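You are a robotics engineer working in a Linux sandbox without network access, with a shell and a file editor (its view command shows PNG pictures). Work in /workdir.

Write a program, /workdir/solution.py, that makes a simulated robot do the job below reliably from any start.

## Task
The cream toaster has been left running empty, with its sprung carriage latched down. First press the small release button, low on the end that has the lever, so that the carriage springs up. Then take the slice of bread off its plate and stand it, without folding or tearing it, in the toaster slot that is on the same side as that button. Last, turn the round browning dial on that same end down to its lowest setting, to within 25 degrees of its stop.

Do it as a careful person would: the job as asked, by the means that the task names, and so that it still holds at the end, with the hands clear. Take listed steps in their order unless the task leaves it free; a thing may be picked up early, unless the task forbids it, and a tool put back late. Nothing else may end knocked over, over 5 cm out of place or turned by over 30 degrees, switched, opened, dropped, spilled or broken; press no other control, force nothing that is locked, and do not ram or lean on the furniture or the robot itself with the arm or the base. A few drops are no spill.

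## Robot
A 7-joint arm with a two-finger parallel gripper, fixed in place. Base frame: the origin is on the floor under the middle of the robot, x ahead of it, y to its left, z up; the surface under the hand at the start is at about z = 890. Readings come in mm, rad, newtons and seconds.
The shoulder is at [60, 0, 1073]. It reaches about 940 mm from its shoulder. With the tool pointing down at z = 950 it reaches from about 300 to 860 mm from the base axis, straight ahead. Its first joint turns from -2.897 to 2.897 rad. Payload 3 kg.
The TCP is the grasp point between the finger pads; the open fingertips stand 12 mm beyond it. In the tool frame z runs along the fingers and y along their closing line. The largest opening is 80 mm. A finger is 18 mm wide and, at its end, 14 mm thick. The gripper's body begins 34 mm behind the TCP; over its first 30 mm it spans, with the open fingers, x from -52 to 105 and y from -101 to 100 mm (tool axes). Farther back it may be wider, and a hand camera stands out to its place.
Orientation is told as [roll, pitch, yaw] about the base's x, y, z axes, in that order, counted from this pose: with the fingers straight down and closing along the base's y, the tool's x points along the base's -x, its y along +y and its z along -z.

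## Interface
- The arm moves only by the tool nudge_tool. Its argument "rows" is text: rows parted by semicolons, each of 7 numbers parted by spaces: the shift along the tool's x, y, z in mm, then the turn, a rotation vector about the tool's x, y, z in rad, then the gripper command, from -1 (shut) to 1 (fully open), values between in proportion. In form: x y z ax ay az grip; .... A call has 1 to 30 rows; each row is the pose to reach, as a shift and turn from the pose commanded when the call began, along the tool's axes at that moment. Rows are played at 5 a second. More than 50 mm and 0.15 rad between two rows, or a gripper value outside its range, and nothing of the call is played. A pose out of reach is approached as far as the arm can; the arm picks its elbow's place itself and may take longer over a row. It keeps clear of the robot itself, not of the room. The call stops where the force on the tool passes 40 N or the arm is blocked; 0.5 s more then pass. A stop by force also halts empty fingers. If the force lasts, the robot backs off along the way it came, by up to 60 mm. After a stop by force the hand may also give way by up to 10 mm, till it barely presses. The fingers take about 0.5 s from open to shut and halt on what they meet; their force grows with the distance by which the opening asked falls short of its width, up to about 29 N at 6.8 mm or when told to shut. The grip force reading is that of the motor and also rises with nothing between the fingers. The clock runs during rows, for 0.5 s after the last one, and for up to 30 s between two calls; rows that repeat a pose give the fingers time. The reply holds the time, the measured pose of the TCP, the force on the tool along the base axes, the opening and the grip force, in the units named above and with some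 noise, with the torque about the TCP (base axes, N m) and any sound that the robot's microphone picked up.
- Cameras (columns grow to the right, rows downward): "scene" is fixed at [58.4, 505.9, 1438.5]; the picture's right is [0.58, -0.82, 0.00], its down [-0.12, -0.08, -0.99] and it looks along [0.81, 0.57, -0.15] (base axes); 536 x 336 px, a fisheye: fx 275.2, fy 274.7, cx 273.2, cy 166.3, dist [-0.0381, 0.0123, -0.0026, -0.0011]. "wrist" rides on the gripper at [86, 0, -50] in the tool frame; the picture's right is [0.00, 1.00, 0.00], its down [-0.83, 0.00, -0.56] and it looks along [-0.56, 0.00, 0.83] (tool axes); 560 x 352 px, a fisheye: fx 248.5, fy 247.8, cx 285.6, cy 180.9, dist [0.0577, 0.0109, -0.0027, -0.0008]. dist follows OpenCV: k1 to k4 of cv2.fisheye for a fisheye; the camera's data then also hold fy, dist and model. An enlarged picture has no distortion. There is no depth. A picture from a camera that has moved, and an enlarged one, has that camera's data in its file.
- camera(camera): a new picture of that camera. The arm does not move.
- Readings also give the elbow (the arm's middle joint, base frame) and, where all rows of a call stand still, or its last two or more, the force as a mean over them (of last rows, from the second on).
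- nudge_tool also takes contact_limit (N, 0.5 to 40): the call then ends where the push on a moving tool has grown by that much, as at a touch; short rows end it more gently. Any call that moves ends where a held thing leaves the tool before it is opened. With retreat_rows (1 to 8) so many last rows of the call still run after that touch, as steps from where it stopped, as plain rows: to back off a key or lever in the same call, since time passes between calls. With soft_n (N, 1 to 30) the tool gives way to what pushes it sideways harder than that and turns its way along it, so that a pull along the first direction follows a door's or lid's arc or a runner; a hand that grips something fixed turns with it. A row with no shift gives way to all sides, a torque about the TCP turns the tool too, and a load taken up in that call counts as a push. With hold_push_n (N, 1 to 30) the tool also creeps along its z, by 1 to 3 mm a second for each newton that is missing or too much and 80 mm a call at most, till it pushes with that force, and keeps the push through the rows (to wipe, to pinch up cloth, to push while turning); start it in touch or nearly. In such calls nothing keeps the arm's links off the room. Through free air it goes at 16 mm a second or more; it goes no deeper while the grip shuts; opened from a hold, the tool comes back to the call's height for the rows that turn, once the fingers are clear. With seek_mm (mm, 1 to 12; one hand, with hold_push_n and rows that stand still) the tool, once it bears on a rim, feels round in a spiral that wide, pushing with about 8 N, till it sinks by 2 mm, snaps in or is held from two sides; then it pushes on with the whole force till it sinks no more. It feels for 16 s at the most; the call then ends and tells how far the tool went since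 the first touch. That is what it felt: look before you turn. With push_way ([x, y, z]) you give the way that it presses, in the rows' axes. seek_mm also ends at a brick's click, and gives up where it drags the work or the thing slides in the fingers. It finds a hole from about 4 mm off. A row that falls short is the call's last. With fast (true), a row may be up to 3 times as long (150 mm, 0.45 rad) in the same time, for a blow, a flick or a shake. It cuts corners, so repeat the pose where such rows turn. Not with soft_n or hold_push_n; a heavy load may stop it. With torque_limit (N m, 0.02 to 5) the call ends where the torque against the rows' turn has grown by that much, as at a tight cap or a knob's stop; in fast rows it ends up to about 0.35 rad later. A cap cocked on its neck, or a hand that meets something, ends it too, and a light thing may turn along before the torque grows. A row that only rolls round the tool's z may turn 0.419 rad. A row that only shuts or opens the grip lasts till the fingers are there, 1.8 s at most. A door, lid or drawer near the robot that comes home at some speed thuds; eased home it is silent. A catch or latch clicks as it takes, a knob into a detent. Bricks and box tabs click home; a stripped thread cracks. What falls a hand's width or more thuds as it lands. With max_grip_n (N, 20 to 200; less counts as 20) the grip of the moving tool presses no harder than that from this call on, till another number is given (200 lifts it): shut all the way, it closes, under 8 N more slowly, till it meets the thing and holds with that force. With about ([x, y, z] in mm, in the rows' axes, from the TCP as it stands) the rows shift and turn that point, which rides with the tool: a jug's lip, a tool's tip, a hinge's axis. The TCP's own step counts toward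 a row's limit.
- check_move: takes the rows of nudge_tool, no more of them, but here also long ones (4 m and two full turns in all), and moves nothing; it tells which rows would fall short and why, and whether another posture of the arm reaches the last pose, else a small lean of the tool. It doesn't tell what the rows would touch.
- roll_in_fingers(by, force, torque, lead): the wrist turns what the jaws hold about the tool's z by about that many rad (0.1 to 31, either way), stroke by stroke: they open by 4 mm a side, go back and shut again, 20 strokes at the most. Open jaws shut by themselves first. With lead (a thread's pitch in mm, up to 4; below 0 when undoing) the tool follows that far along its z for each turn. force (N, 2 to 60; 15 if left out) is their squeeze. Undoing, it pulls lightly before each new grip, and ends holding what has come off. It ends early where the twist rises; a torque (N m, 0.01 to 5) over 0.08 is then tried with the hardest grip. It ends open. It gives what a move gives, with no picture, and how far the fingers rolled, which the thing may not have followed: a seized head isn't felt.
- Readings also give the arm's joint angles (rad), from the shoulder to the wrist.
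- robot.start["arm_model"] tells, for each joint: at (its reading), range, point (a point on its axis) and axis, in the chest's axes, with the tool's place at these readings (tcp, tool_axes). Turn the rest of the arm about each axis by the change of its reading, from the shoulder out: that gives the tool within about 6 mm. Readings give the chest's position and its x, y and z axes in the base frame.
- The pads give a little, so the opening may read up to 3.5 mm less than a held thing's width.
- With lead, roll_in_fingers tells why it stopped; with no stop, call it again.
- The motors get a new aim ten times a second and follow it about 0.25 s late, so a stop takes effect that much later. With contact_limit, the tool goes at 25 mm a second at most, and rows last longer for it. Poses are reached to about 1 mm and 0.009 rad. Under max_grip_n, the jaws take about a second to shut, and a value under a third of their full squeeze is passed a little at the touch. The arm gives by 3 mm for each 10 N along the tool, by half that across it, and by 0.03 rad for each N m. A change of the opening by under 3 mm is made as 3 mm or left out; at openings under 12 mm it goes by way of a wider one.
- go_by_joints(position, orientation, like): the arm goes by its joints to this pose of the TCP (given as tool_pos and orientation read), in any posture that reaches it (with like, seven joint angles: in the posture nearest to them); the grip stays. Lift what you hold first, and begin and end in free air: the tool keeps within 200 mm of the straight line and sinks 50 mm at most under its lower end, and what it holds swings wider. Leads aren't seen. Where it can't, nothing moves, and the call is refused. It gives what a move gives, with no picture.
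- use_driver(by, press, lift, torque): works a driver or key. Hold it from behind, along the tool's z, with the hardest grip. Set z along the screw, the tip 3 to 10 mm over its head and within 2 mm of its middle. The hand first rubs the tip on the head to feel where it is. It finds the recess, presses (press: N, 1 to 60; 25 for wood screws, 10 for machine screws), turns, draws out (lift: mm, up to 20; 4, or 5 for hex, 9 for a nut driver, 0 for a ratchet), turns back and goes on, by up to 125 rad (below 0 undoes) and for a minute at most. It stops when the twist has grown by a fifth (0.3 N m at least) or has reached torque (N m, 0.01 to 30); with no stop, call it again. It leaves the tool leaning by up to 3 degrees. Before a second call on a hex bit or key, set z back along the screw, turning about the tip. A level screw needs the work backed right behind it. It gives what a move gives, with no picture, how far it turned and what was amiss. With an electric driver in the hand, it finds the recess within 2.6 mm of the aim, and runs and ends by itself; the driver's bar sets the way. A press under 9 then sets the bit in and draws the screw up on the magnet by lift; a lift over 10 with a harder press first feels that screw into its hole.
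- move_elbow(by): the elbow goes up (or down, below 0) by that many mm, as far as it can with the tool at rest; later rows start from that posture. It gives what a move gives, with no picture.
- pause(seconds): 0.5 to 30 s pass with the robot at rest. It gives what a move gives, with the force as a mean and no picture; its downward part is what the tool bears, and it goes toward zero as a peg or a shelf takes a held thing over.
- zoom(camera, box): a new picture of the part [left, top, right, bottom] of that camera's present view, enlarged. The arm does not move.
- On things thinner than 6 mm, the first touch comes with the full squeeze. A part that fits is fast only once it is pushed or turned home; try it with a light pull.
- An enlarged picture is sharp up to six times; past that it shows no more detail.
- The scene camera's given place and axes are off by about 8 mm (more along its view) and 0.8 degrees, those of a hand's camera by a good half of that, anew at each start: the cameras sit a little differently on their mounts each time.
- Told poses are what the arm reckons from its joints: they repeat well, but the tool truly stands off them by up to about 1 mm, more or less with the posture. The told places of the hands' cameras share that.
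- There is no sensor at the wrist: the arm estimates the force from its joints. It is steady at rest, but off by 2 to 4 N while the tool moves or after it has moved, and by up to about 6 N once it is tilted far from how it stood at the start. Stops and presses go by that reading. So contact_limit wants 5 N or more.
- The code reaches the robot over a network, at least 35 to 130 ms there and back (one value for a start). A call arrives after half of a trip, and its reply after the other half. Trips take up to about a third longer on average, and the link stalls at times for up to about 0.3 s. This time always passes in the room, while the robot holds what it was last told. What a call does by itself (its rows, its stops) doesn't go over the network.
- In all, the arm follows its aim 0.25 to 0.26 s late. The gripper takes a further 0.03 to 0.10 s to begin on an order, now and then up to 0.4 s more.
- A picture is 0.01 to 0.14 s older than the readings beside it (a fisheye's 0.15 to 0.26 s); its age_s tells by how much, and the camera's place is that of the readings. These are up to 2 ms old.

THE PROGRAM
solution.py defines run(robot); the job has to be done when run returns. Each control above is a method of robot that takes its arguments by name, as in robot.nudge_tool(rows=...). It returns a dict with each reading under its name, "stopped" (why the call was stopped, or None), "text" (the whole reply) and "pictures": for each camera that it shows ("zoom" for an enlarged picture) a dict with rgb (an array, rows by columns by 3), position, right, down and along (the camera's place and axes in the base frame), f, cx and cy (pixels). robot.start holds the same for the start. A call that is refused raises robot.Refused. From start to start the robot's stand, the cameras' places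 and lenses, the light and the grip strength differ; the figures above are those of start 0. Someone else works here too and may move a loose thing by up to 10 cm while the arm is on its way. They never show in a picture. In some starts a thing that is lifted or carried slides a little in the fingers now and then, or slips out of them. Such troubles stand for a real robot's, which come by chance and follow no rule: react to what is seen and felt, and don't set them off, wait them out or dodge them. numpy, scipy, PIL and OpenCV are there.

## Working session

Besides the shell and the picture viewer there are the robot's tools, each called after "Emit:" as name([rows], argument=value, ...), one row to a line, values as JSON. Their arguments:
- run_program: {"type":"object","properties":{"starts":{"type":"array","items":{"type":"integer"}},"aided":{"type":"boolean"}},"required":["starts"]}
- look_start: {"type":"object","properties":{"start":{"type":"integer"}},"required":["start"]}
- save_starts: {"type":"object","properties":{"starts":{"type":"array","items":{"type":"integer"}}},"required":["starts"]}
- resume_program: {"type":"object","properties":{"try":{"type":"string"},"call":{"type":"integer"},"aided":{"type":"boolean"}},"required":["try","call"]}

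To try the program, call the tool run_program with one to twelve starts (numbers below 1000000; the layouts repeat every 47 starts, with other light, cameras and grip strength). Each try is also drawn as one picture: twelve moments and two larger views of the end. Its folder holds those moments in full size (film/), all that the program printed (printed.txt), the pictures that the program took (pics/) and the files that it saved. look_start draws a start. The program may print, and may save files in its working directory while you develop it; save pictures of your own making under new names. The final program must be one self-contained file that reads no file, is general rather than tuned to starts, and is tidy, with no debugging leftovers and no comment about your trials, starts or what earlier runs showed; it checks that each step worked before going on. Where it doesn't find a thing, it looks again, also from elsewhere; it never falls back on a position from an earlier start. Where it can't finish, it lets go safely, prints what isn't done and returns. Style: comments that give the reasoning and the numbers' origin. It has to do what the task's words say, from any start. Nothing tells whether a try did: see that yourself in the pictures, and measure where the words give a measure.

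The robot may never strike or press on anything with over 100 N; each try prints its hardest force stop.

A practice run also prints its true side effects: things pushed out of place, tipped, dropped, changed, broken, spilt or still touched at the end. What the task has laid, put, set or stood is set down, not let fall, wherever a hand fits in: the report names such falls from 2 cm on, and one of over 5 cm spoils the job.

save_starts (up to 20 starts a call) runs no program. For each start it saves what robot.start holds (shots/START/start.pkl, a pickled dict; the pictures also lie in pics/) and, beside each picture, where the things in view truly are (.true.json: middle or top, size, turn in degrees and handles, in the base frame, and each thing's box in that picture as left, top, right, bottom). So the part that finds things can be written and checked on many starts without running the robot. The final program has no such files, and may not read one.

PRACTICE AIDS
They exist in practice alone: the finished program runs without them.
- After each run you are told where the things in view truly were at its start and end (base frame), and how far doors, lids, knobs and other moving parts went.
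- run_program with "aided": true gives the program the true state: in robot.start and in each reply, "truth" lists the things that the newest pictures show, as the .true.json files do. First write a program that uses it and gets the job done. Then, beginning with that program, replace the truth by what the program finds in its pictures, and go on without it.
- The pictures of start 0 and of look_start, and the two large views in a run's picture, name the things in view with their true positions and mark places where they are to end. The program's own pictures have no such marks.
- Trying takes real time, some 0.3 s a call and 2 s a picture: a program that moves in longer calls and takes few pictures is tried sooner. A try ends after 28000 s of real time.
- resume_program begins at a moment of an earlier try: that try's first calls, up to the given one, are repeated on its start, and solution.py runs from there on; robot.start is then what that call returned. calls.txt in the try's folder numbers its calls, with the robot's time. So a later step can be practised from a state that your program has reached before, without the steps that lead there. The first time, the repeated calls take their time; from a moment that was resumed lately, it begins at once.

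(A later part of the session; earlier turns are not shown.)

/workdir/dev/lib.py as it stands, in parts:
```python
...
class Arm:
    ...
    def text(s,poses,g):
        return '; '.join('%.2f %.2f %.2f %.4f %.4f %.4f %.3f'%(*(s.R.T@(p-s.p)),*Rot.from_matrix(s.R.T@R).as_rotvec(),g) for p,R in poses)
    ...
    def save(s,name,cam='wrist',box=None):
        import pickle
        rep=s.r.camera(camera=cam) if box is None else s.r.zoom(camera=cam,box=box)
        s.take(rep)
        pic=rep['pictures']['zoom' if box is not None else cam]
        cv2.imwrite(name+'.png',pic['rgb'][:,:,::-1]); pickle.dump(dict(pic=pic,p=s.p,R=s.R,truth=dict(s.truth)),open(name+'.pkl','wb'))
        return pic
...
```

Emit:
run_program(starts=[498902,232502,608226,74508,111683,825436,145125,563297,897660,89458,781634,330817])

```text
start 498902: the program ran to its end; ended at 174 s after 122 calls; force stops 0; side effects: none; picture: runs/058_start498902/film.png
truly, at the start (base frame, mm): toaster cancel button middle [343.0, 527.0, 928.0], slid to -0.0 (shut 0.0, open 2.0); slice of bread middle [473.0, 204.0, 903.0]; left toaster slot top [441.0, 622.0, 935.0], turned 45.0 degrees; toaster browning dial middle [383.0, 482.0, 928.0], turned to 100.0 degrees (shut 0.0, open 250.0); side plate middle [474.0, 205.0, 900.0], turned -45.0 degrees
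truly, at the end (base frame, mm): toaster cancel button middle [343.0, 527.0, 928.0], slid to -0.0 (shut 0.0, open 2.0); slice of bread middle [420.0, 612.0, 1060.0]; toaster browning dial middle [383.0, 482.0, 928.0], turned to 0.0 degrees (shut 0.0, open 250.0); toaster lever middle [439.0, 580.0, 1016.0], slid to -0.0 (shut 0.0, open 76.0); toaster middle [461.0, 602.0, 985.0], turned -45.0 degrees; side plate middle [474.0, 205.0, 900.0], turned -45.0 degrees; dish paste tub middle [63.0, 629.0, 908.0], turned -45.0 degrees; kettle switch middle [290.0, 747.0, 928.0], turned to 0.0 degrees (shut 0.0, open 14.0); lid middle [721.0, 481.0, 1100.0], turned -45.0 degrees
truly, parts that move: toaster cancel button slides from 0 (shut) to 2 (open) mm: -0 at the start, -0 to 0.3 on the way, -0 at the end; toaster browning dial turns from 0 (shut) to 250 (open) degrees: 100 at the start, -0 to 100 on the way, 0 at the end; toaster lever slides from 0 (shut) to 76 (open) mm: 75.2 at the start, -0 to 75.4 on the way, -0 at the end; kettle lid turns from 0 (shut) to 82 (open) degrees: -0 at the start, -0 to -0 on the way, -0 at the end; kettle switch turns from 0 (shut) to 14 (open) degrees: 0 at the start, 0 to 0 on the way, 0 at the end; top drawer slides from 0 (shut) to 380 (open) mm: 0 at the start, 0 to 0 on the way, 0 at the end; spray bottle trigger turns from 0 (shut) to 20 (open) degrees: -0 at the start, -0 to -0 on the way, -0 at the end; worktop light switch turns from -9 (shut) to 9 (open) degrees: 9 at the start, 9 to 9 on the way, 9 at the end

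start 232502: the program ran to its end; ended at 163 s after 119 calls; force stops 0; side effects: none; picture: runs/058_start232502/film.png
truly, at the start (base frame, mm): slice of bread middle [438.0, 240.0, 903.0]; toaster browning dial middle [347.0, 517.0, 928.0], turned to 100.0 degrees (shut 0.0, open 250.0); dish paste tub middle [28.0, 665.0, 908.0], turned -45.0 degrees
truly, at the end (base frame, mm): toaster cancel button middle [307.0, 563.0, 928.0], slid to -0.0 (shut 0.0, open 2.0); slice of bread middle [386.0, 648.0, 1060.0]; toaster browning dial middle [347.0, 518.0, 928.0], turned to 0.0 degrees (shut 0.0, open 250.0); toaster lever middle [403.0, 616.0, 1016.0], slid to -0.0 (shut 0.0, open 76.0); toaster middle [425.0, 638.0, 985.0], turned -45.0 degrees; side plate middle [438.0, 241.0, 900.0], turned -45.0 degrees; dish paste tub middle [28.0, 665.0, 908.0], turned -45.0 degrees; kettle switch middle [255.0, 782.0, 928.0], turned to 0.0 degrees (shut 0.0, open 14.0); lid middle [686.0, 516.0, 1100.0], turned -45.0 degrees
truly, parts that move: toaster browning dial turns from 0 (shut) to 250 (open) degrees: 100 at the start, -0 to 100 on the way, 0 at the end; toaster cancel button slides from 0 (shut) to 2 (open) mm: -0 at the start, -0 to 0.8 on the way, -0 at the end; toaster lever slides from 0 (shut) to 76 (open) mm: 75.2 at the start, -0 to 75.4 on the way, -0 at the end; kettle lid turns from 0 (shut) to 82 (open) degrees: -0 at the start, -0 to -0 on the way, -0 at the end; kettle switch turns from 0 (shut) to 14 (open) degrees: 0 at the start, 0 to 0 on the way, 0 at the end; top drawer slides from 0 (shut) to 380 (open) mm: 0 at the start, 0 to 0 on the way, 0 at the end; worktop light switch turns from -9 (shut) to 9 (open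) degrees: 9 at the start, 9 to 9 on the way, 9 at the end; spray bottle trigger turns from 0 (shut) to 20 (open) degrees: -0 at the start, -0 to -0 on the way, -0 at the end

start 608226: the program ran to its end; ended at 168 s after 115 calls; force stops 0; side effects: none; picture: runs/058_start608226/film.png
truly, at the start (base frame, mm): toaster cancel button middle [343.0, 527.0, 928.0], slid to -0.0 (shut 0.0, open 2.0); slice of bread middle [473.0, 204.0, 903.0]; toaster browning dial middle [383.0, 482.0, 928.0], turned to 100.0 degrees (shut 0.0, open 250.0); side plate middle [474.0, 205.0, 900.0], turned -45.0 degrees
truly, at the end (base frame, mm): toaster cancel button middle [343.0, 527.0, 928.0], slid to -0.0 (shut 0.0, open 2.0); slice of bread middle [422.0, 612.0, 1060.0]; toaster browning dial middle [383.0, 482.0, 928.0], turned to 0.0 degrees (shut 0.0, open 250.0); toaster lever middle [439.0, 580.0, 1016.0], slid to -0.0 (shut 0.0, open 76.0); toaster middle [461.0, 602.0, 985.0], turned -45.0 degrees; side plate middle [474.0, 206.0, 900.0], turned -45.0 degrees; dish paste tub middle [64.0, 629.0, 908.0], turned -45.0 degrees; kettle switch middle [291.0, 747.0, 928.0], turned to 0.0 degrees (shut 0.0, open 14.0); lid middle [721.0, 481.0, 1100.0], turned -45.0 degrees
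truly, parts that move: toaster cancel button slides from 0 (shut) to 2 (open) mm: -0 at the start, -0 to 0.2 on the way, -0 at the end; toaster browning dial turns from 0 (shut) to 250 (open) degrees: 100 at the start, 0 to 100 on the way, 0 at the end; toaster lever slides from 0 (shut) to 76 (open) mm: 75.2 at the start, -0 to 75.2 on the way, -0 at the end; kettle lid turns from 0 (shut) to 82 (open) degrees: -0 at the start, -0 to -0 on the way, -0 at the end; kettle switch turns from 0 (shut) to 14 (open) degrees: 0 at the start, 0 to 0 on the way, 0 at the end; top drawer slides from 0 (shut) to 380 (open) mm: 0 at the start, 0 to 0 on the way, 0 at the end; worktop light switch turns from -9 (shut) to 9 (open) degrees: 9 at the start, 9 to 9 on the way, 9 at the end; hood light switch turns from -9 (shut) to 9 (open) degrees: 9 at the start, 9 to 9 on the way, 9 at the end

start 74508: the program ran to its end; ended at 167 s after 116 calls; force stops 0; side effects: none; picture: runs/058_start74508/film.png
truly, at the start (base frame, mm): toaster cancel button middle [272.0, 527.0, 928.0], slid to -0.0 (shut 0.0, open 2.0); slice of bread middle [403.0, 204.0, 903.0]; toaster browning dial middle [312.0, 482.0, 928.0], turned to 100.0 degrees (shut 0.0, open 250.0); side plate middle [403.0, 205.0, 900.0], turned -45.0 degrees; toaster lever middle [368.0, 581.0, 941.0], slid to 75.2 (shut 0.0, open 76.0); toaster middle [390.0, 603.0, 985.0], turned -45.0 degrees; sandwich pack cover middle [615.0, 312.0, 939.0], turned -51.0 degrees; lid middle [650.0, 481.0, 1100.0], turned -45.0 degrees; ham sandwich middle [618.0, 315.0, 916.0]
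truly, at the end (base frame, mm): toaster cancel button middle [273.0, 526.0, 928.0], slid to -0.0 (shut 0.0, open 2.0); slice of bread middle [360.0, 602.0, 1060.0]; left toaster slot top [371.0, 622.0, 1010.0], turned 45.0 degrees; toaster browning dial middle [313.0, 482.0, 928.0], turned to 0.0 degrees (shut 0.0, open 250.0); toaster lever middle [369.0, 580.0, 1016.0], slid to -0.0 (shut 0.0, open 76.0); toaster middle [391.0, 602.0, 985.0], turned -45.0 degrees; side plate middle [403.0, 205.0, 900.0], turned -45.0 degrees; dish paste tub middle [-7.0, 629.0, 908.0], turned -45.0 degrees; kettle switch middle [220.0, 747.0, 928.0], turned to 0.0 degrees (shut 0.0, open 14.0); lid middle [650.0, 481.0, 1100.0], turned -45.0 degrees
truly, parts that move: toaster cancel button slides from 0 (shut) to 2 (open) mm: -0 at the start, -0 to 1 on the way, -0 at the end; toaster browning dial turns from 0 (shut) to 250 (open) degrees: 100 at the start, -0 to 100 on the way, 0 at the end; toaster lever slides from 0 (shut) to 76 (open) mm: 75.2 at the start, -0 to 75.4 on the way, -0 at the end; kettle lid turns from 0 (shut) to 82 (open) degrees: -0 at the start, -0 to -0 on the way, -0 at the end; kettle switch turns from 0 (shut) to 14 (open) degrees: 0 at the start, 0 to 0 on the way, 0 at the end; top drawer slides from 0 (shut) to 380 (open) mm: 0 at the start, 0 to 0 on the way, 0 at the end; worktop light switch turns from -9 (shut) to 9 (open) degrees: 9 at the start, 9 to 9 on the way, 9 at the end; spray bottle trigger turns from 0 (shut) to 20 (open) degrees: -0 at the start, -0 to -0 on the way, -0 at the end

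start 111683: the program ran to its end; ended at 159 s after 115 calls; force stops 0; side effects: none; picture: runs/058_start111683/film.png
truly, at the start (base frame, mm): toaster cancel button middle [343.0, 527.0, 928.0], slid to -0.0 (shut 0.0, open 2.0); slice of bread middle [473.0, 204.0, 903.0]; toaster browning dial middle [383.0, 482.0, 928.0], turned to 100.0 degrees (shut 0.0, open 250.0); toaster middle [461.0, 602.0, 985.0], turned -45.0 degrees; toaster lever middle [439.0, 581.0, 941.0], slid to 75.2 (shut 0.0, open 76.0); side plate middle [474.0, 205.0, 900.0], turned -45.0 degrees
truly, at the end (base frame, mm): toaster cancel button middle [343.0, 527.0, 928.0], slid to -0.0 (shut 0.0, open 2.0); slice of bread middle [430.0, 604.0, 1059.0]; left toaster slot top [441.0, 622.0, 1010.0], turned 45.0 degrees; toaster browning dial middle [383.0, 482.0, 928.0], turned to 0.0 degrees (shut 0.0, open 250.0); toaster lever middle [439.0, 580.0, 1016.0], slid to -0.0 (shut 0.0, open 76.0); toaster middle [461.0, 602.0, 985.0], turned -45.0 degrees; side plate middle [474.0, 205.0, 900.0], turned -45.0 degrees; dish paste tub middle [64.0, 629.0, 908.0], turned -45.0 degrees; kettle switch middle [291.0, 747.0, 928.0], turned to 0.0 degrees (shut 0.0, open 14.0); lid middle [721.0, 481.0, 1100.0], turned -45.0 degrees
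truly, parts that move: toaster cancel button slides from 0 (shut) to 2 (open) mm: -0 at the start, -0 to 0.9 on the way, -0 at the end; toaster browning dial turns from 0 (shut) to 250 (open) degrees: 100 at the start, -0 to 100 on the way, 0 at the end; toaster lever slides from 0 (shut) to 76 (open) mm: 75.2 at the start, -0 to 75.4 on the way, -0 at the end; kettle lid turns from 0 (shut) to 82 (open) degrees: -0 at the start, -0 to -0 on the way, -0 at the end; kettle switch turns from 0 (shut) to 14 (open) degrees: 0 at the start, 0 to 0 on the way, 0 at the end; top drawer slides from 0 (shut) to 380 (open) mm: 0 at the start, 0 to 0 on the way, 0 at the end; worktop light switch turns from -9 (shut) to 9 (open) degrees: 9 at the start, 9 to 9 on the way, 9 at the end; spray bottle trigger turns from 0 (shut) to 20 (open) degrees: -0 at the start, -0 to -0 on the way, -0 at the end

start 825436: the program ran to its end; ended at 159 s after 116 calls; force stops 0; side effects: none; picture: runs/058_start825436/film.png
truly, at the start (base frame, mm): toaster cancel button middle [308.0, 562.0, 928.0], slid to -0.0 (shut 0.0, open 2.0); slice of bread middle [438.0, 240.0, 903.0]; left toaster slot top [406.0, 658.0, 935.0], turned 45.0 degrees; toaster browning dial middle [348.0, 517.0, 928.0], turned to 100.0 degrees (shut 0.0, open 250.0); side plate middle [438.0, 240.0, 900.0], turned -45.0 degrees
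truly, at the end (base frame, mm): toaster cancel button middle [308.0, 562.0, 928.0], slid to -0.0 (shut 0.0, open 2.0); slice of bread middle [396.0, 638.0, 1060.0]; left toaster slot top [406.0, 658.0, 1010.0], turned 45.0 degrees; toaster browning dial middle [348.0, 517.0, 928.0], turned to 0.2 degrees (shut 0.0, open 250.0); toaster lever middle [404.0, 616.0, 1016.0], slid to -0.0 (shut 0.0, open 76.0); toaster middle [426.0, 638.0, 985.0], turned -45.0 degrees; side plate middle [438.0, 240.0, 900.0], turned -45.0 degrees; dish paste tub middle [28.0, 665.0, 908.0], turned -45.0 degrees; kettle switch middle [255.0, 782.0, 928.0], turned to 0.0 degrees (shut 0.0, open 14.0); lid middle [686.0, 516.0, 1100.0], turned -45.0 degrees
truly, parts that move: toaster cancel button slides from 0 (shut) to 2 (open) mm: -0 at the start, -0 to 1.2 on the way, -0 at the end; toaster browning dial turns from 0 (shut) to 250 (open) degrees: 100 at the start, 0.2 to 100.1 on the way, 0.2 at the end; toaster lever slides from 0 (shut) to 76 (open) mm: 75.2 at the start, -0 to 75.4 on the way, -0 at the end; kettle lid turns from 0 (shut) to 82 (open) degrees: -0 at the start, -0 to -0 on the way, -0 at the end; kettle switch turns from 0 (shut) to 14 (open) degrees: 0 at the start, 0 to 0 on the way, 0 at the end; top drawer slides from 0 (shut) to 380 (open) mm: 0 at the start, 0 to 0 on the way, 0 at the end; worktop light switch turns from -9 (shut) to 9 (open) degrees: 9 at the start, 9 to 9 on the way, 9 at the end; spray bottle trigger turns from 0 (shut) to 20 (open) degrees: -0 at the start, -0 to -0 on the way, -0 at the end

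start 145125: the program ran to its end; ended at 167 s after 117 calls; force stops 0; side effects: none; picture: runs/058_start145125/film.png
truly, at the start (base frame, mm): toaster cancel button middle [378.0, 492.0, 928.0], slid to -0.0 (shut 0.0, open 2.0); slice of bread middle [509.0, 169.0, 903.0]; left toaster slot top [477.0, 587.0, 935.0], turned 45.0 degrees; toaster browning dial middle [418.0, 447.0, 928.0], turned to 100.0 degrees (shut 0.0, open 250.0); side plate middle [509.0, 170.0, 900.0], turned -45.0 degrees; toaster middle [496.0, 567.0, 985.0], turned -45.0 degrees; toaster lever middle [474.0, 545.0, 941.0], slid to 75.2 (shut 0.0, open 76.0); lid middle [757.0, 445.0, 1100.0], turned -45.0 degrees; sandwich pack cover middle [722.0, 277.0, 939.0], turned -51.0 degrees; ham sandwich middle [724.0, 280.0, 916.0]; still water bottle middle [757.0, 445.0, 996.0], turned -45.0 degrees; sandwich pack middle [725.0, 279.0, 894.0], turned -51.0 degrees
truly, at the end (base frame, mm): toaster cancel button middle [379.0, 491.0, 928.0], slid to -0.0 (shut 0.0, open 2.0); slice of bread middle [465.0, 566.0, 1060.0]; toaster browning dial middle [419.0, 446.0, 928.0], turned to 0.0 degrees (shut 0.0, open 250.0); toaster lever middle [475.0, 545.0, 1016.0], slid to -0.0 (shut 0.0, open 76.0); toaster middle [497.0, 567.0, 985.0], turned -45.0 degrees; side plate middle [509.0, 170.0, 900.0], turned -45.0 degrees; lid middle [757.0, 445.0, 1100.0], turned -45.0 degrees; dish paste tub middle [99.0, 594.0, 908.0], turned -45.0 degrees; kettle switch middle [326.0, 711.0, 928.0], turned to 0.0 degrees (shut 0.0, open 14.0)
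truly, parts that move: toaster cancel button slides from 0 (shut) to 2 (open) mm: -0 at the start, -0 to 0.6 on the way, -0 at the end; toaster browning dial turns from 0 (shut) to 250 (open) degrees: 100 at the start, -0 to 100 on the way, 0 at the end; toaster lever slides from 0 (shut) to 76 (open) mm: 75.2 at the start, -0 to 75.4 on the way, -0 at the end; kettle lid turns from 0 (shut) to 82 (open) degrees: -0 at the start, -0 to -0 on the way, -0 at the end; kettle switch turns from 0 (shut) to 14 (open) degrees: 0 at the start, 0 to 0 on the way, 0 at the end; top drawer slides from 0 (shut) to 380 (open) mm: 0 at the start, 0 to 0 on the way, 0 at the end; worktop light switch turns from -9 (shut) to 9 (open) degrees: 9 at the start, 9 to 9 on the way, 9 at the end; spray bottle trigger turns from 0 (shut) to 20 (open) degrees: -0 at the start, -0 to -0 on the way, -0 at the end

start 563297: the program ran to its end; ended at 181 s after 124 calls; force stops 0; side effects: none; picture: runs/058_start563297/film.png
truly, at the start (base frame, mm): toaster cancel button middle [378.0, 492.0, 928.0], slid to -0.0 (shut 0.0, open 2.0); slice of bread middle [509.0, 169.0, 903.0]; left toaster slot top [476.0, 587.0, 935.0], turned 45.0 degrees; toaster browning dial middle [418.0, 447.0, 928.0], turned to 100.0 degrees (shut 0.0, open 250.0); side plate middle [509.0, 170.0, 900.0], turned -45.0 degrees
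truly, at the end (base frame, mm): toaster cancel button middle [378.0, 493.0, 928.0], slid to -0.0 (shut 0.0, open 2.0); slice of bread middle [465.0, 568.0, 1060.0]; left toaster slot top [476.0, 587.0, 1010.0], turned 45.0 degrees; toaster browning dial middle [417.0, 447.0, 928.0], turned to 0.5 degrees (shut 0.0, open 250.0); toaster lever middle [474.0, 546.0, 1016.0], slid to -0.0 (shut 0.0, open 76.0); toaster middle [496.0, 568.0, 985.0], turned -45.0 degrees; side plate middle [509.0, 170.0, 900.0], turned -45.0 degrees; dish paste tub middle [99.0, 594.0, 908.0], turned -45.0 degrees; kettle switch middle [326.0, 711.0, 928.0], turned to 0.0 degrees (shut 0.0, open 14.0); lid middle [756.0, 446.0, 1100.0], turned -45.0 degrees
truly, parts that move: toaster cancel button slides from 0 (shut) to 2 (open) mm: -0 at the start, -0 to 1.7 on the way, -0 at the end; toaster browning dial turns from 0 (shut) to 250 (open) degrees: 100 at the start, 0.5 to 100.2 on the way, 0.5 at the end; toaster lever slides from 0 (shut) to 76 (open) mm: 75.2 at the start, -0 to 75.4 on the way, -0 at the end; kettle lid turns from 0 (shut) to 82 (open) degrees: -0 at the start, -0 to -0 on the way, -0 at the end; kettle switch turns from 0 (shut) to 14 (open) degrees: 0 at the start, 0 to 0 on the way, 0 at the end; top drawer slides from 0 (shut) to 380 (open) mm: 0 at the start, 0 to 0 on the way, 0 at the end; worktop light switch turns from -9 (shut) to 9 (open) degrees: 9 at the start, 9 to 9 on the way, 9 at the end; spray bottle trigger turns from 0 (shut) to 20 (open) degrees: -0 at the start, -0 to -0 on the way, -0 at the end

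start 897660: the program ran to its end; ended at 167 s after 116 calls; force stops 0; side effects: none; picture: runs/058_start897660/film.png
truly, at the start (base frame, mm): toaster cancel button middle [272.0, 527.0, 928.0], slid to -0.0 (shut 0.0, open 2.0); slice of bread middle [403.0, 204.0, 903.0]; left toaster slot top [371.0, 622.0, 935.0], turned 45.0 degrees; toaster browning dial middle [312.0, 482.0, 928.0], turned to 100.0 degrees (shut 0.0, open 250.0); sandwich pack cover middle [616.0, 312.0, 939.0], turned -51.0 degrees; side plate middle [403.0, 205.0, 900.0], turned -45.0 degrees; sandwich pack cover middle [691.0, 230.0, 939.0], turned -37.0 degrees; ham sandwich middle [618.0, 315.0, 916.0]; cheese sandwich middle [693.0, 233.0, 915.0]; sandwich pack middle [619.0, 315.0, 894.0], turned -51.0 degrees; sandwich pack middle [693.0, 233.0, 894.0], turned -37.0 degrees; lid middle [651.0, 481.0, 1100.0], turned -45.0 degrees; still water bottle middle [651.0, 481.0, 996.0], turned -45.0 degrees; tumbler middle [750.0, 410.0, 936.0], turned -45.0 degrees; side plate middle [849.0, 141.0, 900.0], turned -45.0 degrees
truly, at the end (base frame, mm): toaster cancel button middle [273.0, 526.0, 928.0], slid to -0.0 (shut 0.0, open 2.0); slice of bread middle [359.0, 601.0, 1060.0]; left toaster slot top [371.0, 622.0, 1010.0], turned 45.0 degrees; toaster browning dial middle [314.0, 481.0, 928.0], turned to 0.6 degrees (shut 0.0, open 250.0); toaster lever middle [369.0, 580.0, 1016.0], slid to -0.0 (shut 0.0, open 76.0); toaster middle [391.0, 602.0, 985.0], turned -45.0 degrees; side plate middle [403.0, 205.0, 900.0], turned -45.0 degrees; dish paste tub middle [-7.0, 629.0, 908.0], turned -45.0 degrees; lid middle [651.0, 481.0, 1100.0],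 turned -45.0 degrees; kettle switch middle [220.0, 747.0, 928.0], turned to 0.0 degrees (shut 0.0, open 14.0)
truly, parts that move: toaster cancel button slides from 0 (shut) to 2 (open) mm: -0 at the start, -0 to 1.1 on the way, -0 at the end; toaster browning dial turns from 0 (shut) to 250 (open) degrees: 100 at the start, 0.6 to 100 on the way, 0.6 at the end; toaster lever slides from 0 (shut) to 76 (open) mm: 75.2 at the start, -0 to 75.4 on the way, -0 at the end; kettle lid turns from 0 (shut) to 82 (open) degrees: -0 at the start, -0 to -0 on the way, -0 at the end; kettle switch turns from 0 (shut) to 14 (open) degrees: 0 at the start, 0 to 0 on the way, 0 at the end; top drawer slides from 0 (shut) to 380 (open) mm: 0 at the start, 0 to 0 on the way, 0 at the end; worktop light switch turns from -9 (shut) to 9 (open) degrees: 9 at the start, 9 to 9 on the way, 9 at the end; spray bottle trigger turns from 0 (shut) to 20 (open) degrees: -0 at the start, -0 to -0 on the way, -0 at the end

start 89458: the program ran to its end; ended at 163 s after 117 calls; force stops 0; side effects: none; picture: runs/058_start89458/film.png
truly, at the start (base frame, mm): slice of bread middle [473.0, 204.0, 903.0]; toaster browning dial middle [383.0, 482.0, 928.0], turned to 100.0 degrees (shut 0.0, open 250.0); dish paste tub middle [64.0, 629.0, 908.0], turned -45.0 degrees
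truly, at the end (base frame, mm): toaster cancel button middle [346.0, 527.0, 928.0], slid to -0.0 (shut 0.0, open 2.0); slice of bread middle [424.0, 612.0, 1060.0]; toaster browning dial middle [386.0, 482.0, 928.0], turned to 0.0 degrees (shut 0.0, open 250.0); toaster lever middle [441.0, 581.0, 1016.0], slid to -0.0 (shut 0.0, open 76.0); toaster middle [463.0, 603.0, 985.0], turned -44.0 degrees; side plate middle [474.0, 205.0, 900.0], turned -45.0 degrees; dish paste tub middle [64.0, 629.0, 908.0], turned -45.0 degrees; lid middle [721.0, 481.0, 1100.0], turned -45.0 degrees; kettle switch middle [291.0, 747.0, 928.0], turned to 0.0 degrees (shut 0.0, open 14.0)
truly, parts that move: toaster browning dial turns from 0 (shut) to 250 (open) degrees: 100 at the start, -0 to 100 on the way, 0 at the end; toaster cancel button slides from 0 (shut) to 2 (open) mm: -0 at the start, -0 to 1.8 on the way, -0 at the end; toaster lever slides from 0 (shut) to 76 (open) mm: 75.2 at the start, -0 to 75.4 on the way, -0 at the end; kettle lid turns from 0 (shut) to 82 (open) degrees: -0 at the start, -0 to -0 on the way, -0 at the end; kettle switch turns from 0 (shut) to 14 (open) degrees: 0 at the start, 0 to 0 on the way, 0 at the end; top drawer slides from 0 (shut) to 380 (open) mm: 0 at the start, 0 to 0 on the way, 0 at the end; spray bottle trigger turns from 0 (shut) to 20 (open) degrees: -0 at the start, -0 to -0 on the way, -0 at the end; worktop light switch turns from -9 (shut) to 9 (open) degrees: 9 at the start, 9 to 9 on the way, 9 at the end

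start 781634: the program ran to its end; ended at 155 s after 116 calls; force stops 0; side effects: none; picture: runs/058_start781634/film.png
truly, at the start (base frame, mm): slice of bread middle [473.0, 275.0, 903.0]; left toaster slot top [441.0, 693.0, 935.0], turned 45.0 degrees; toaster browning dial middle [383.0, 553.0, 928.0], turned to 100.0 degrees (shut 0.0, open 250.0); dish paste tub middle [63.0, 700.0, 908.0], turned -45.0 degrees
truly, at the end (base frame, mm): toaster cancel button middle [342.0, 598.0, 928.0], slid to -0.0 (shut 0.0, open 2.0); slice of bread middle [422.0, 684.0, 1060.0]; toaster browning dial middle [382.0, 553.0, 928.0], turned to 0.0 degrees (shut 0.0, open 250.0); toaster lever middle [438.0, 652.0, 1016.0], slid to -0.0 (shut 0.0, open 76.0); toaster middle [460.0, 673.0, 985.0], turned -45.0 degrees; side plate middle [474.0, 276.0, 900.0], turned -45.0 degrees; dish paste tub middle [63.0, 700.0, 908.0], turned -45.0 degrees; kettle switch middle [290.0, 817.0, 928.0], turned to 0.0 degrees (shut 0.0, open 14.0); lid middle [721.0, 552.0, 1100.0], turned -45.0 degrees
truly, parts that move: toaster browning dial turns from 0 (shut) to 250 (open) degrees: 100 at the start, -0 to 100.2 on the way, 0 at the end; toaster cancel button slides from 0 (shut) to 2 (open) mm: -0 at the start, -0 to 2 on the way, -0 at the end; toaster lever slides from 0 (shut) to 76 (open) mm: 75.2 at the start, -0 to 75.4 on the way, -0 at the end; kettle lid turns from 0 (shut) to 82 (open) degrees: -0 at the start, -0 to -0 on the way, -0 at the end; kettle switch turns from 0 (shut) to 14 (open) degrees: 0 at the start, 0 to 0 on the way, 0 at the end; top drawer slides from 0 (shut) to 380 (open) mm: 0 at the start, 0 to 0 on the way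, 0 at the end; spray bottle trigger turns from 0 (shut) to 20 (open) degrees: -0 at the start, -0 to -0 on the way, -0 at the end; worktop light switch turns from -9 (shut) to 9 (open) degrees: 9 at the start, 9 to 9 on the way, 9 at the end

start 330817: the program ran to its end; ended at 181 s after 127 calls; force stops 0; side effects: none; picture: runs/058_start330817/film.png
truly, at the start (base frame, mm): slice of bread middle [403.0, 204.0, 903.0]; toaster browning dial middle [312.0, 482.0, 928.0], turned to 100.0 degrees (shut 0.0, open 250.0); side plate middle [403.0, 205.0, 900.0], turned -45.0 degrees; sandwich pack cover middle [616.0, 312.0, 939.0], turned -51.0 degrees; sandwich pack cover middle [691.0, 230.0, 939.0], turned -37.0 degrees; ham sandwich middle [618.0, 315.0, 916.0]; cheese sandwich middle [693.0, 233.0, 915.0]; sandwich pack middle [619.0, 315.0, 894.0], turned -51.0 degrees; sandwich pack middle [693.0, 233.0, 894.0], turned -37.0 degrees
truly, at the end (base frame, mm): toaster cancel button middle [272.0, 528.0, 928.0], slid to -0.0 (shut 0.0, open 2.0); slice of bread middle [358.0, 603.0, 1059.0]; left toaster slot top [371.0, 623.0, 1010.0], turned 45.0 degrees; toaster browning dial middle [311.0, 483.0, 928.0], turned to 0.0 degrees (shut 0.0, open 250.0); toaster lever middle [368.0, 581.0, 1016.0], slid to -0.0 (shut 0.0, open 76.0); toaster middle [390.0, 603.0, 985.0], turned -45.0 degrees; side plate middle [403.0, 205.0, 900.0], turned -45.0 degrees; dish paste tub middle [-7.0, 629.0, 908.0], turned -45.0 degrees; kettle switch middle [220.0, 747.0, 928.0], turned to 0.0 degrees (shut 0.0, open 14.0); lid middle [651.0, 481.0, 1100.0], turned -45.0 degrees
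truly, parts that move: toaster browning dial turns from 0 (shut) to 250 (open) degrees: 100 at the start, -0 to 100 on the way, 0 at the end; toaster cancel button slides from 0 (shut) to 2 (open) mm: -0 at the start, -0 to 0.6 on the way, -0 at the end; toaster lever slides from 0 (shut) to 76 (open) mm: 75.2 at the start, -0 to 75.2 on the way, -0 at the end; kettle lid turns from 0 (shut) to 82 (open) degrees: -0 at the start, -0 to -0 on the way, -0 at the end; kettle switch turns from 0 (shut) to 14 (open) degrees: 0 at the start, 0 to 0 on the way, 0 at the end; top drawer slides from 0 (shut) to 380 (open) mm: 0 at the start, 0 to 0 on the way, 0 at the end; worktop light switch turns from -9 (shut) to 9 (open) degrees: 9 at the start, 9 to 9 on the way, 9 at the end; spray bottle trigger turns from 0 (shut) to 20 (open) degrees: -0 at the start, -0 to -0 on the way, -0 at the end
```

```bash
cd /workdir && wc -c runs/058_*/printed.txt | tail -13; ls runs/058_start330817/film; cat dev/sheet.py | head -20; cmp solution.py runs/058_start330817/solution.py && echo same
```

```text
0 runs/058_start111683/printed.txt
0 runs/058_start145125/printed.txt
0 runs/058_start232502/printed.txt
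0 runs/058_start330817/printed.txt
0 runs/058_start498902/printed.txt
0 runs/058_start563297/printed.txt
0 runs/058_start608226/printed.txt
0 runs/058_start74508/printed.txt
0 runs/058_start781634/printed.txt
0 runs/058_start825436/printed.txt
0 runs/058_start89458/printed.txt
0 runs/058_start897660/printed.txt
0 total
00_0s.png
01_16s.png
02_40s.png
03_52s.png
04_64s.png
05_80s.png
06_99s.png
07_111s.png
08_123s.png
09_138s.png
10_165s.png
11_181s.png
import sys
from PIL import Image, ImageDraw
out=sys.argv[1]; cols=int(sys.argv[2]); w=int(sys.argv[3]); fs=sys.argv[4:]
ims=[Image.open(f).convert('RGB') for f in fs]
h=max(int(i.height*w/i.width) for i in ims)
S=Image.new('RGB',(cols*w,h*((len(ims)+cols-1)//cols)))
for k,(i,f) in enumerate(zip(ims,fs)):
    i=i.resize((w,int(i.height*w/i.width)),Image.LANCZOS)
    i=i.point(lambda v:int(255*(v/255)**0.7))
    ImageDraw.Draw(i).text((4,4),f.split('/')[-1],fill=(255,255,0)); S.paste(i,(w*(k%cols),h*(k//cols)))
S.save('/workdir/view/'+out+'.png')
same
```

View /workdir/runs/058_start330817/film.png

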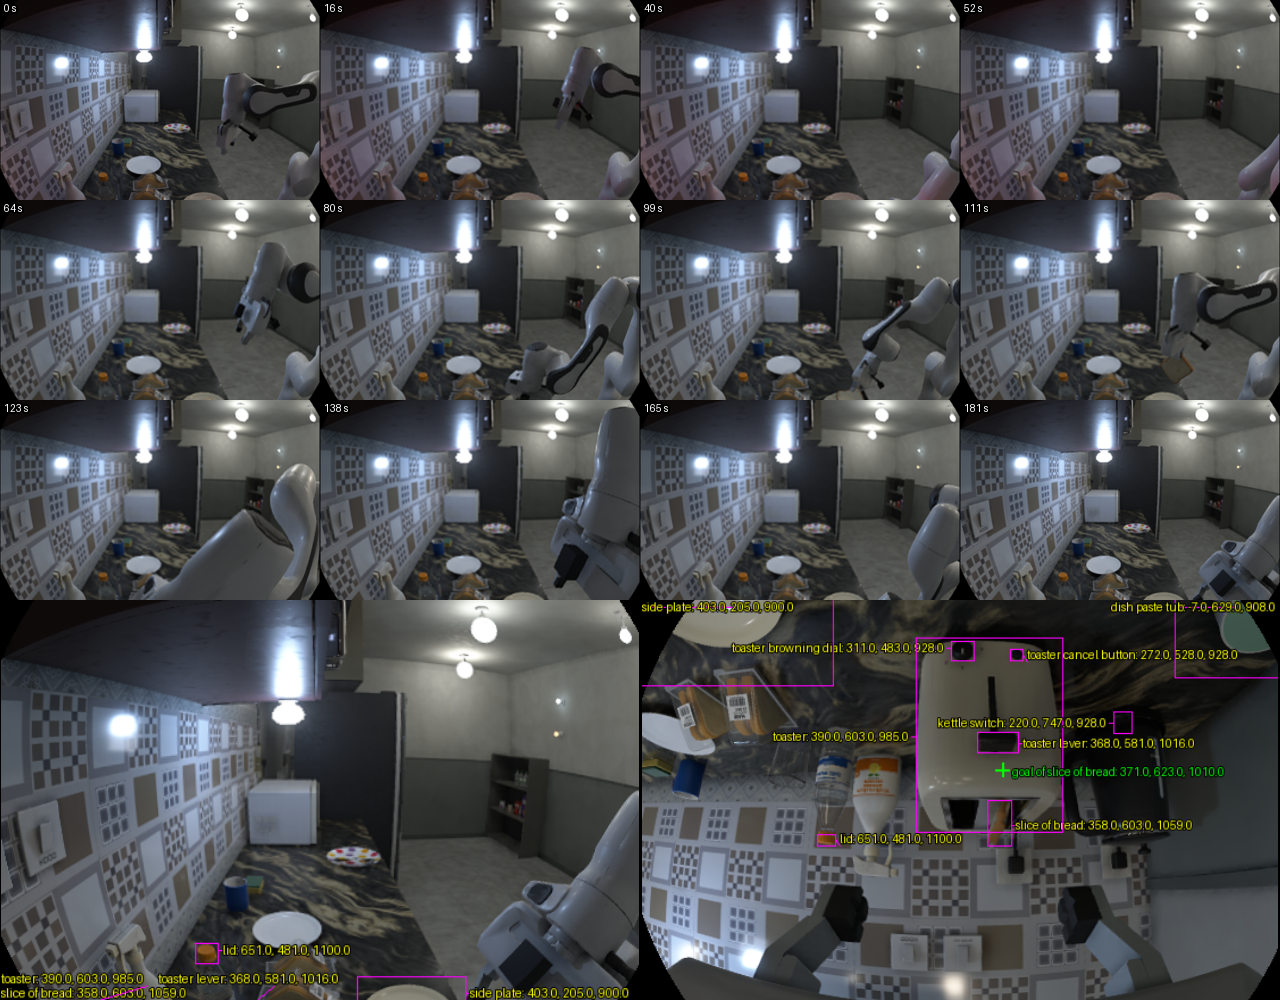

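```bash
cd /workdir && python - <<'E'
from PIL import Image, ImageDraw
import glob
fs=sorted(glob.glob('runs/058_*/film.png')); S=Image.new('RGB',(4*330,3*300))
for k,f in enumerate(fs):
    i=Image.open(f).convert('RGB').crop((860,600,1190,900)).point(lambda v:int(255*(v/255)**0.7))
    ImageDraw.Draw(i).text((4,286),f.split('/')[1],fill=(0,255,255)); S.paste(i,(330*(k%4),300*(k//4)))
S.save('view/ends.png')
E
```

```text
(no output)
```

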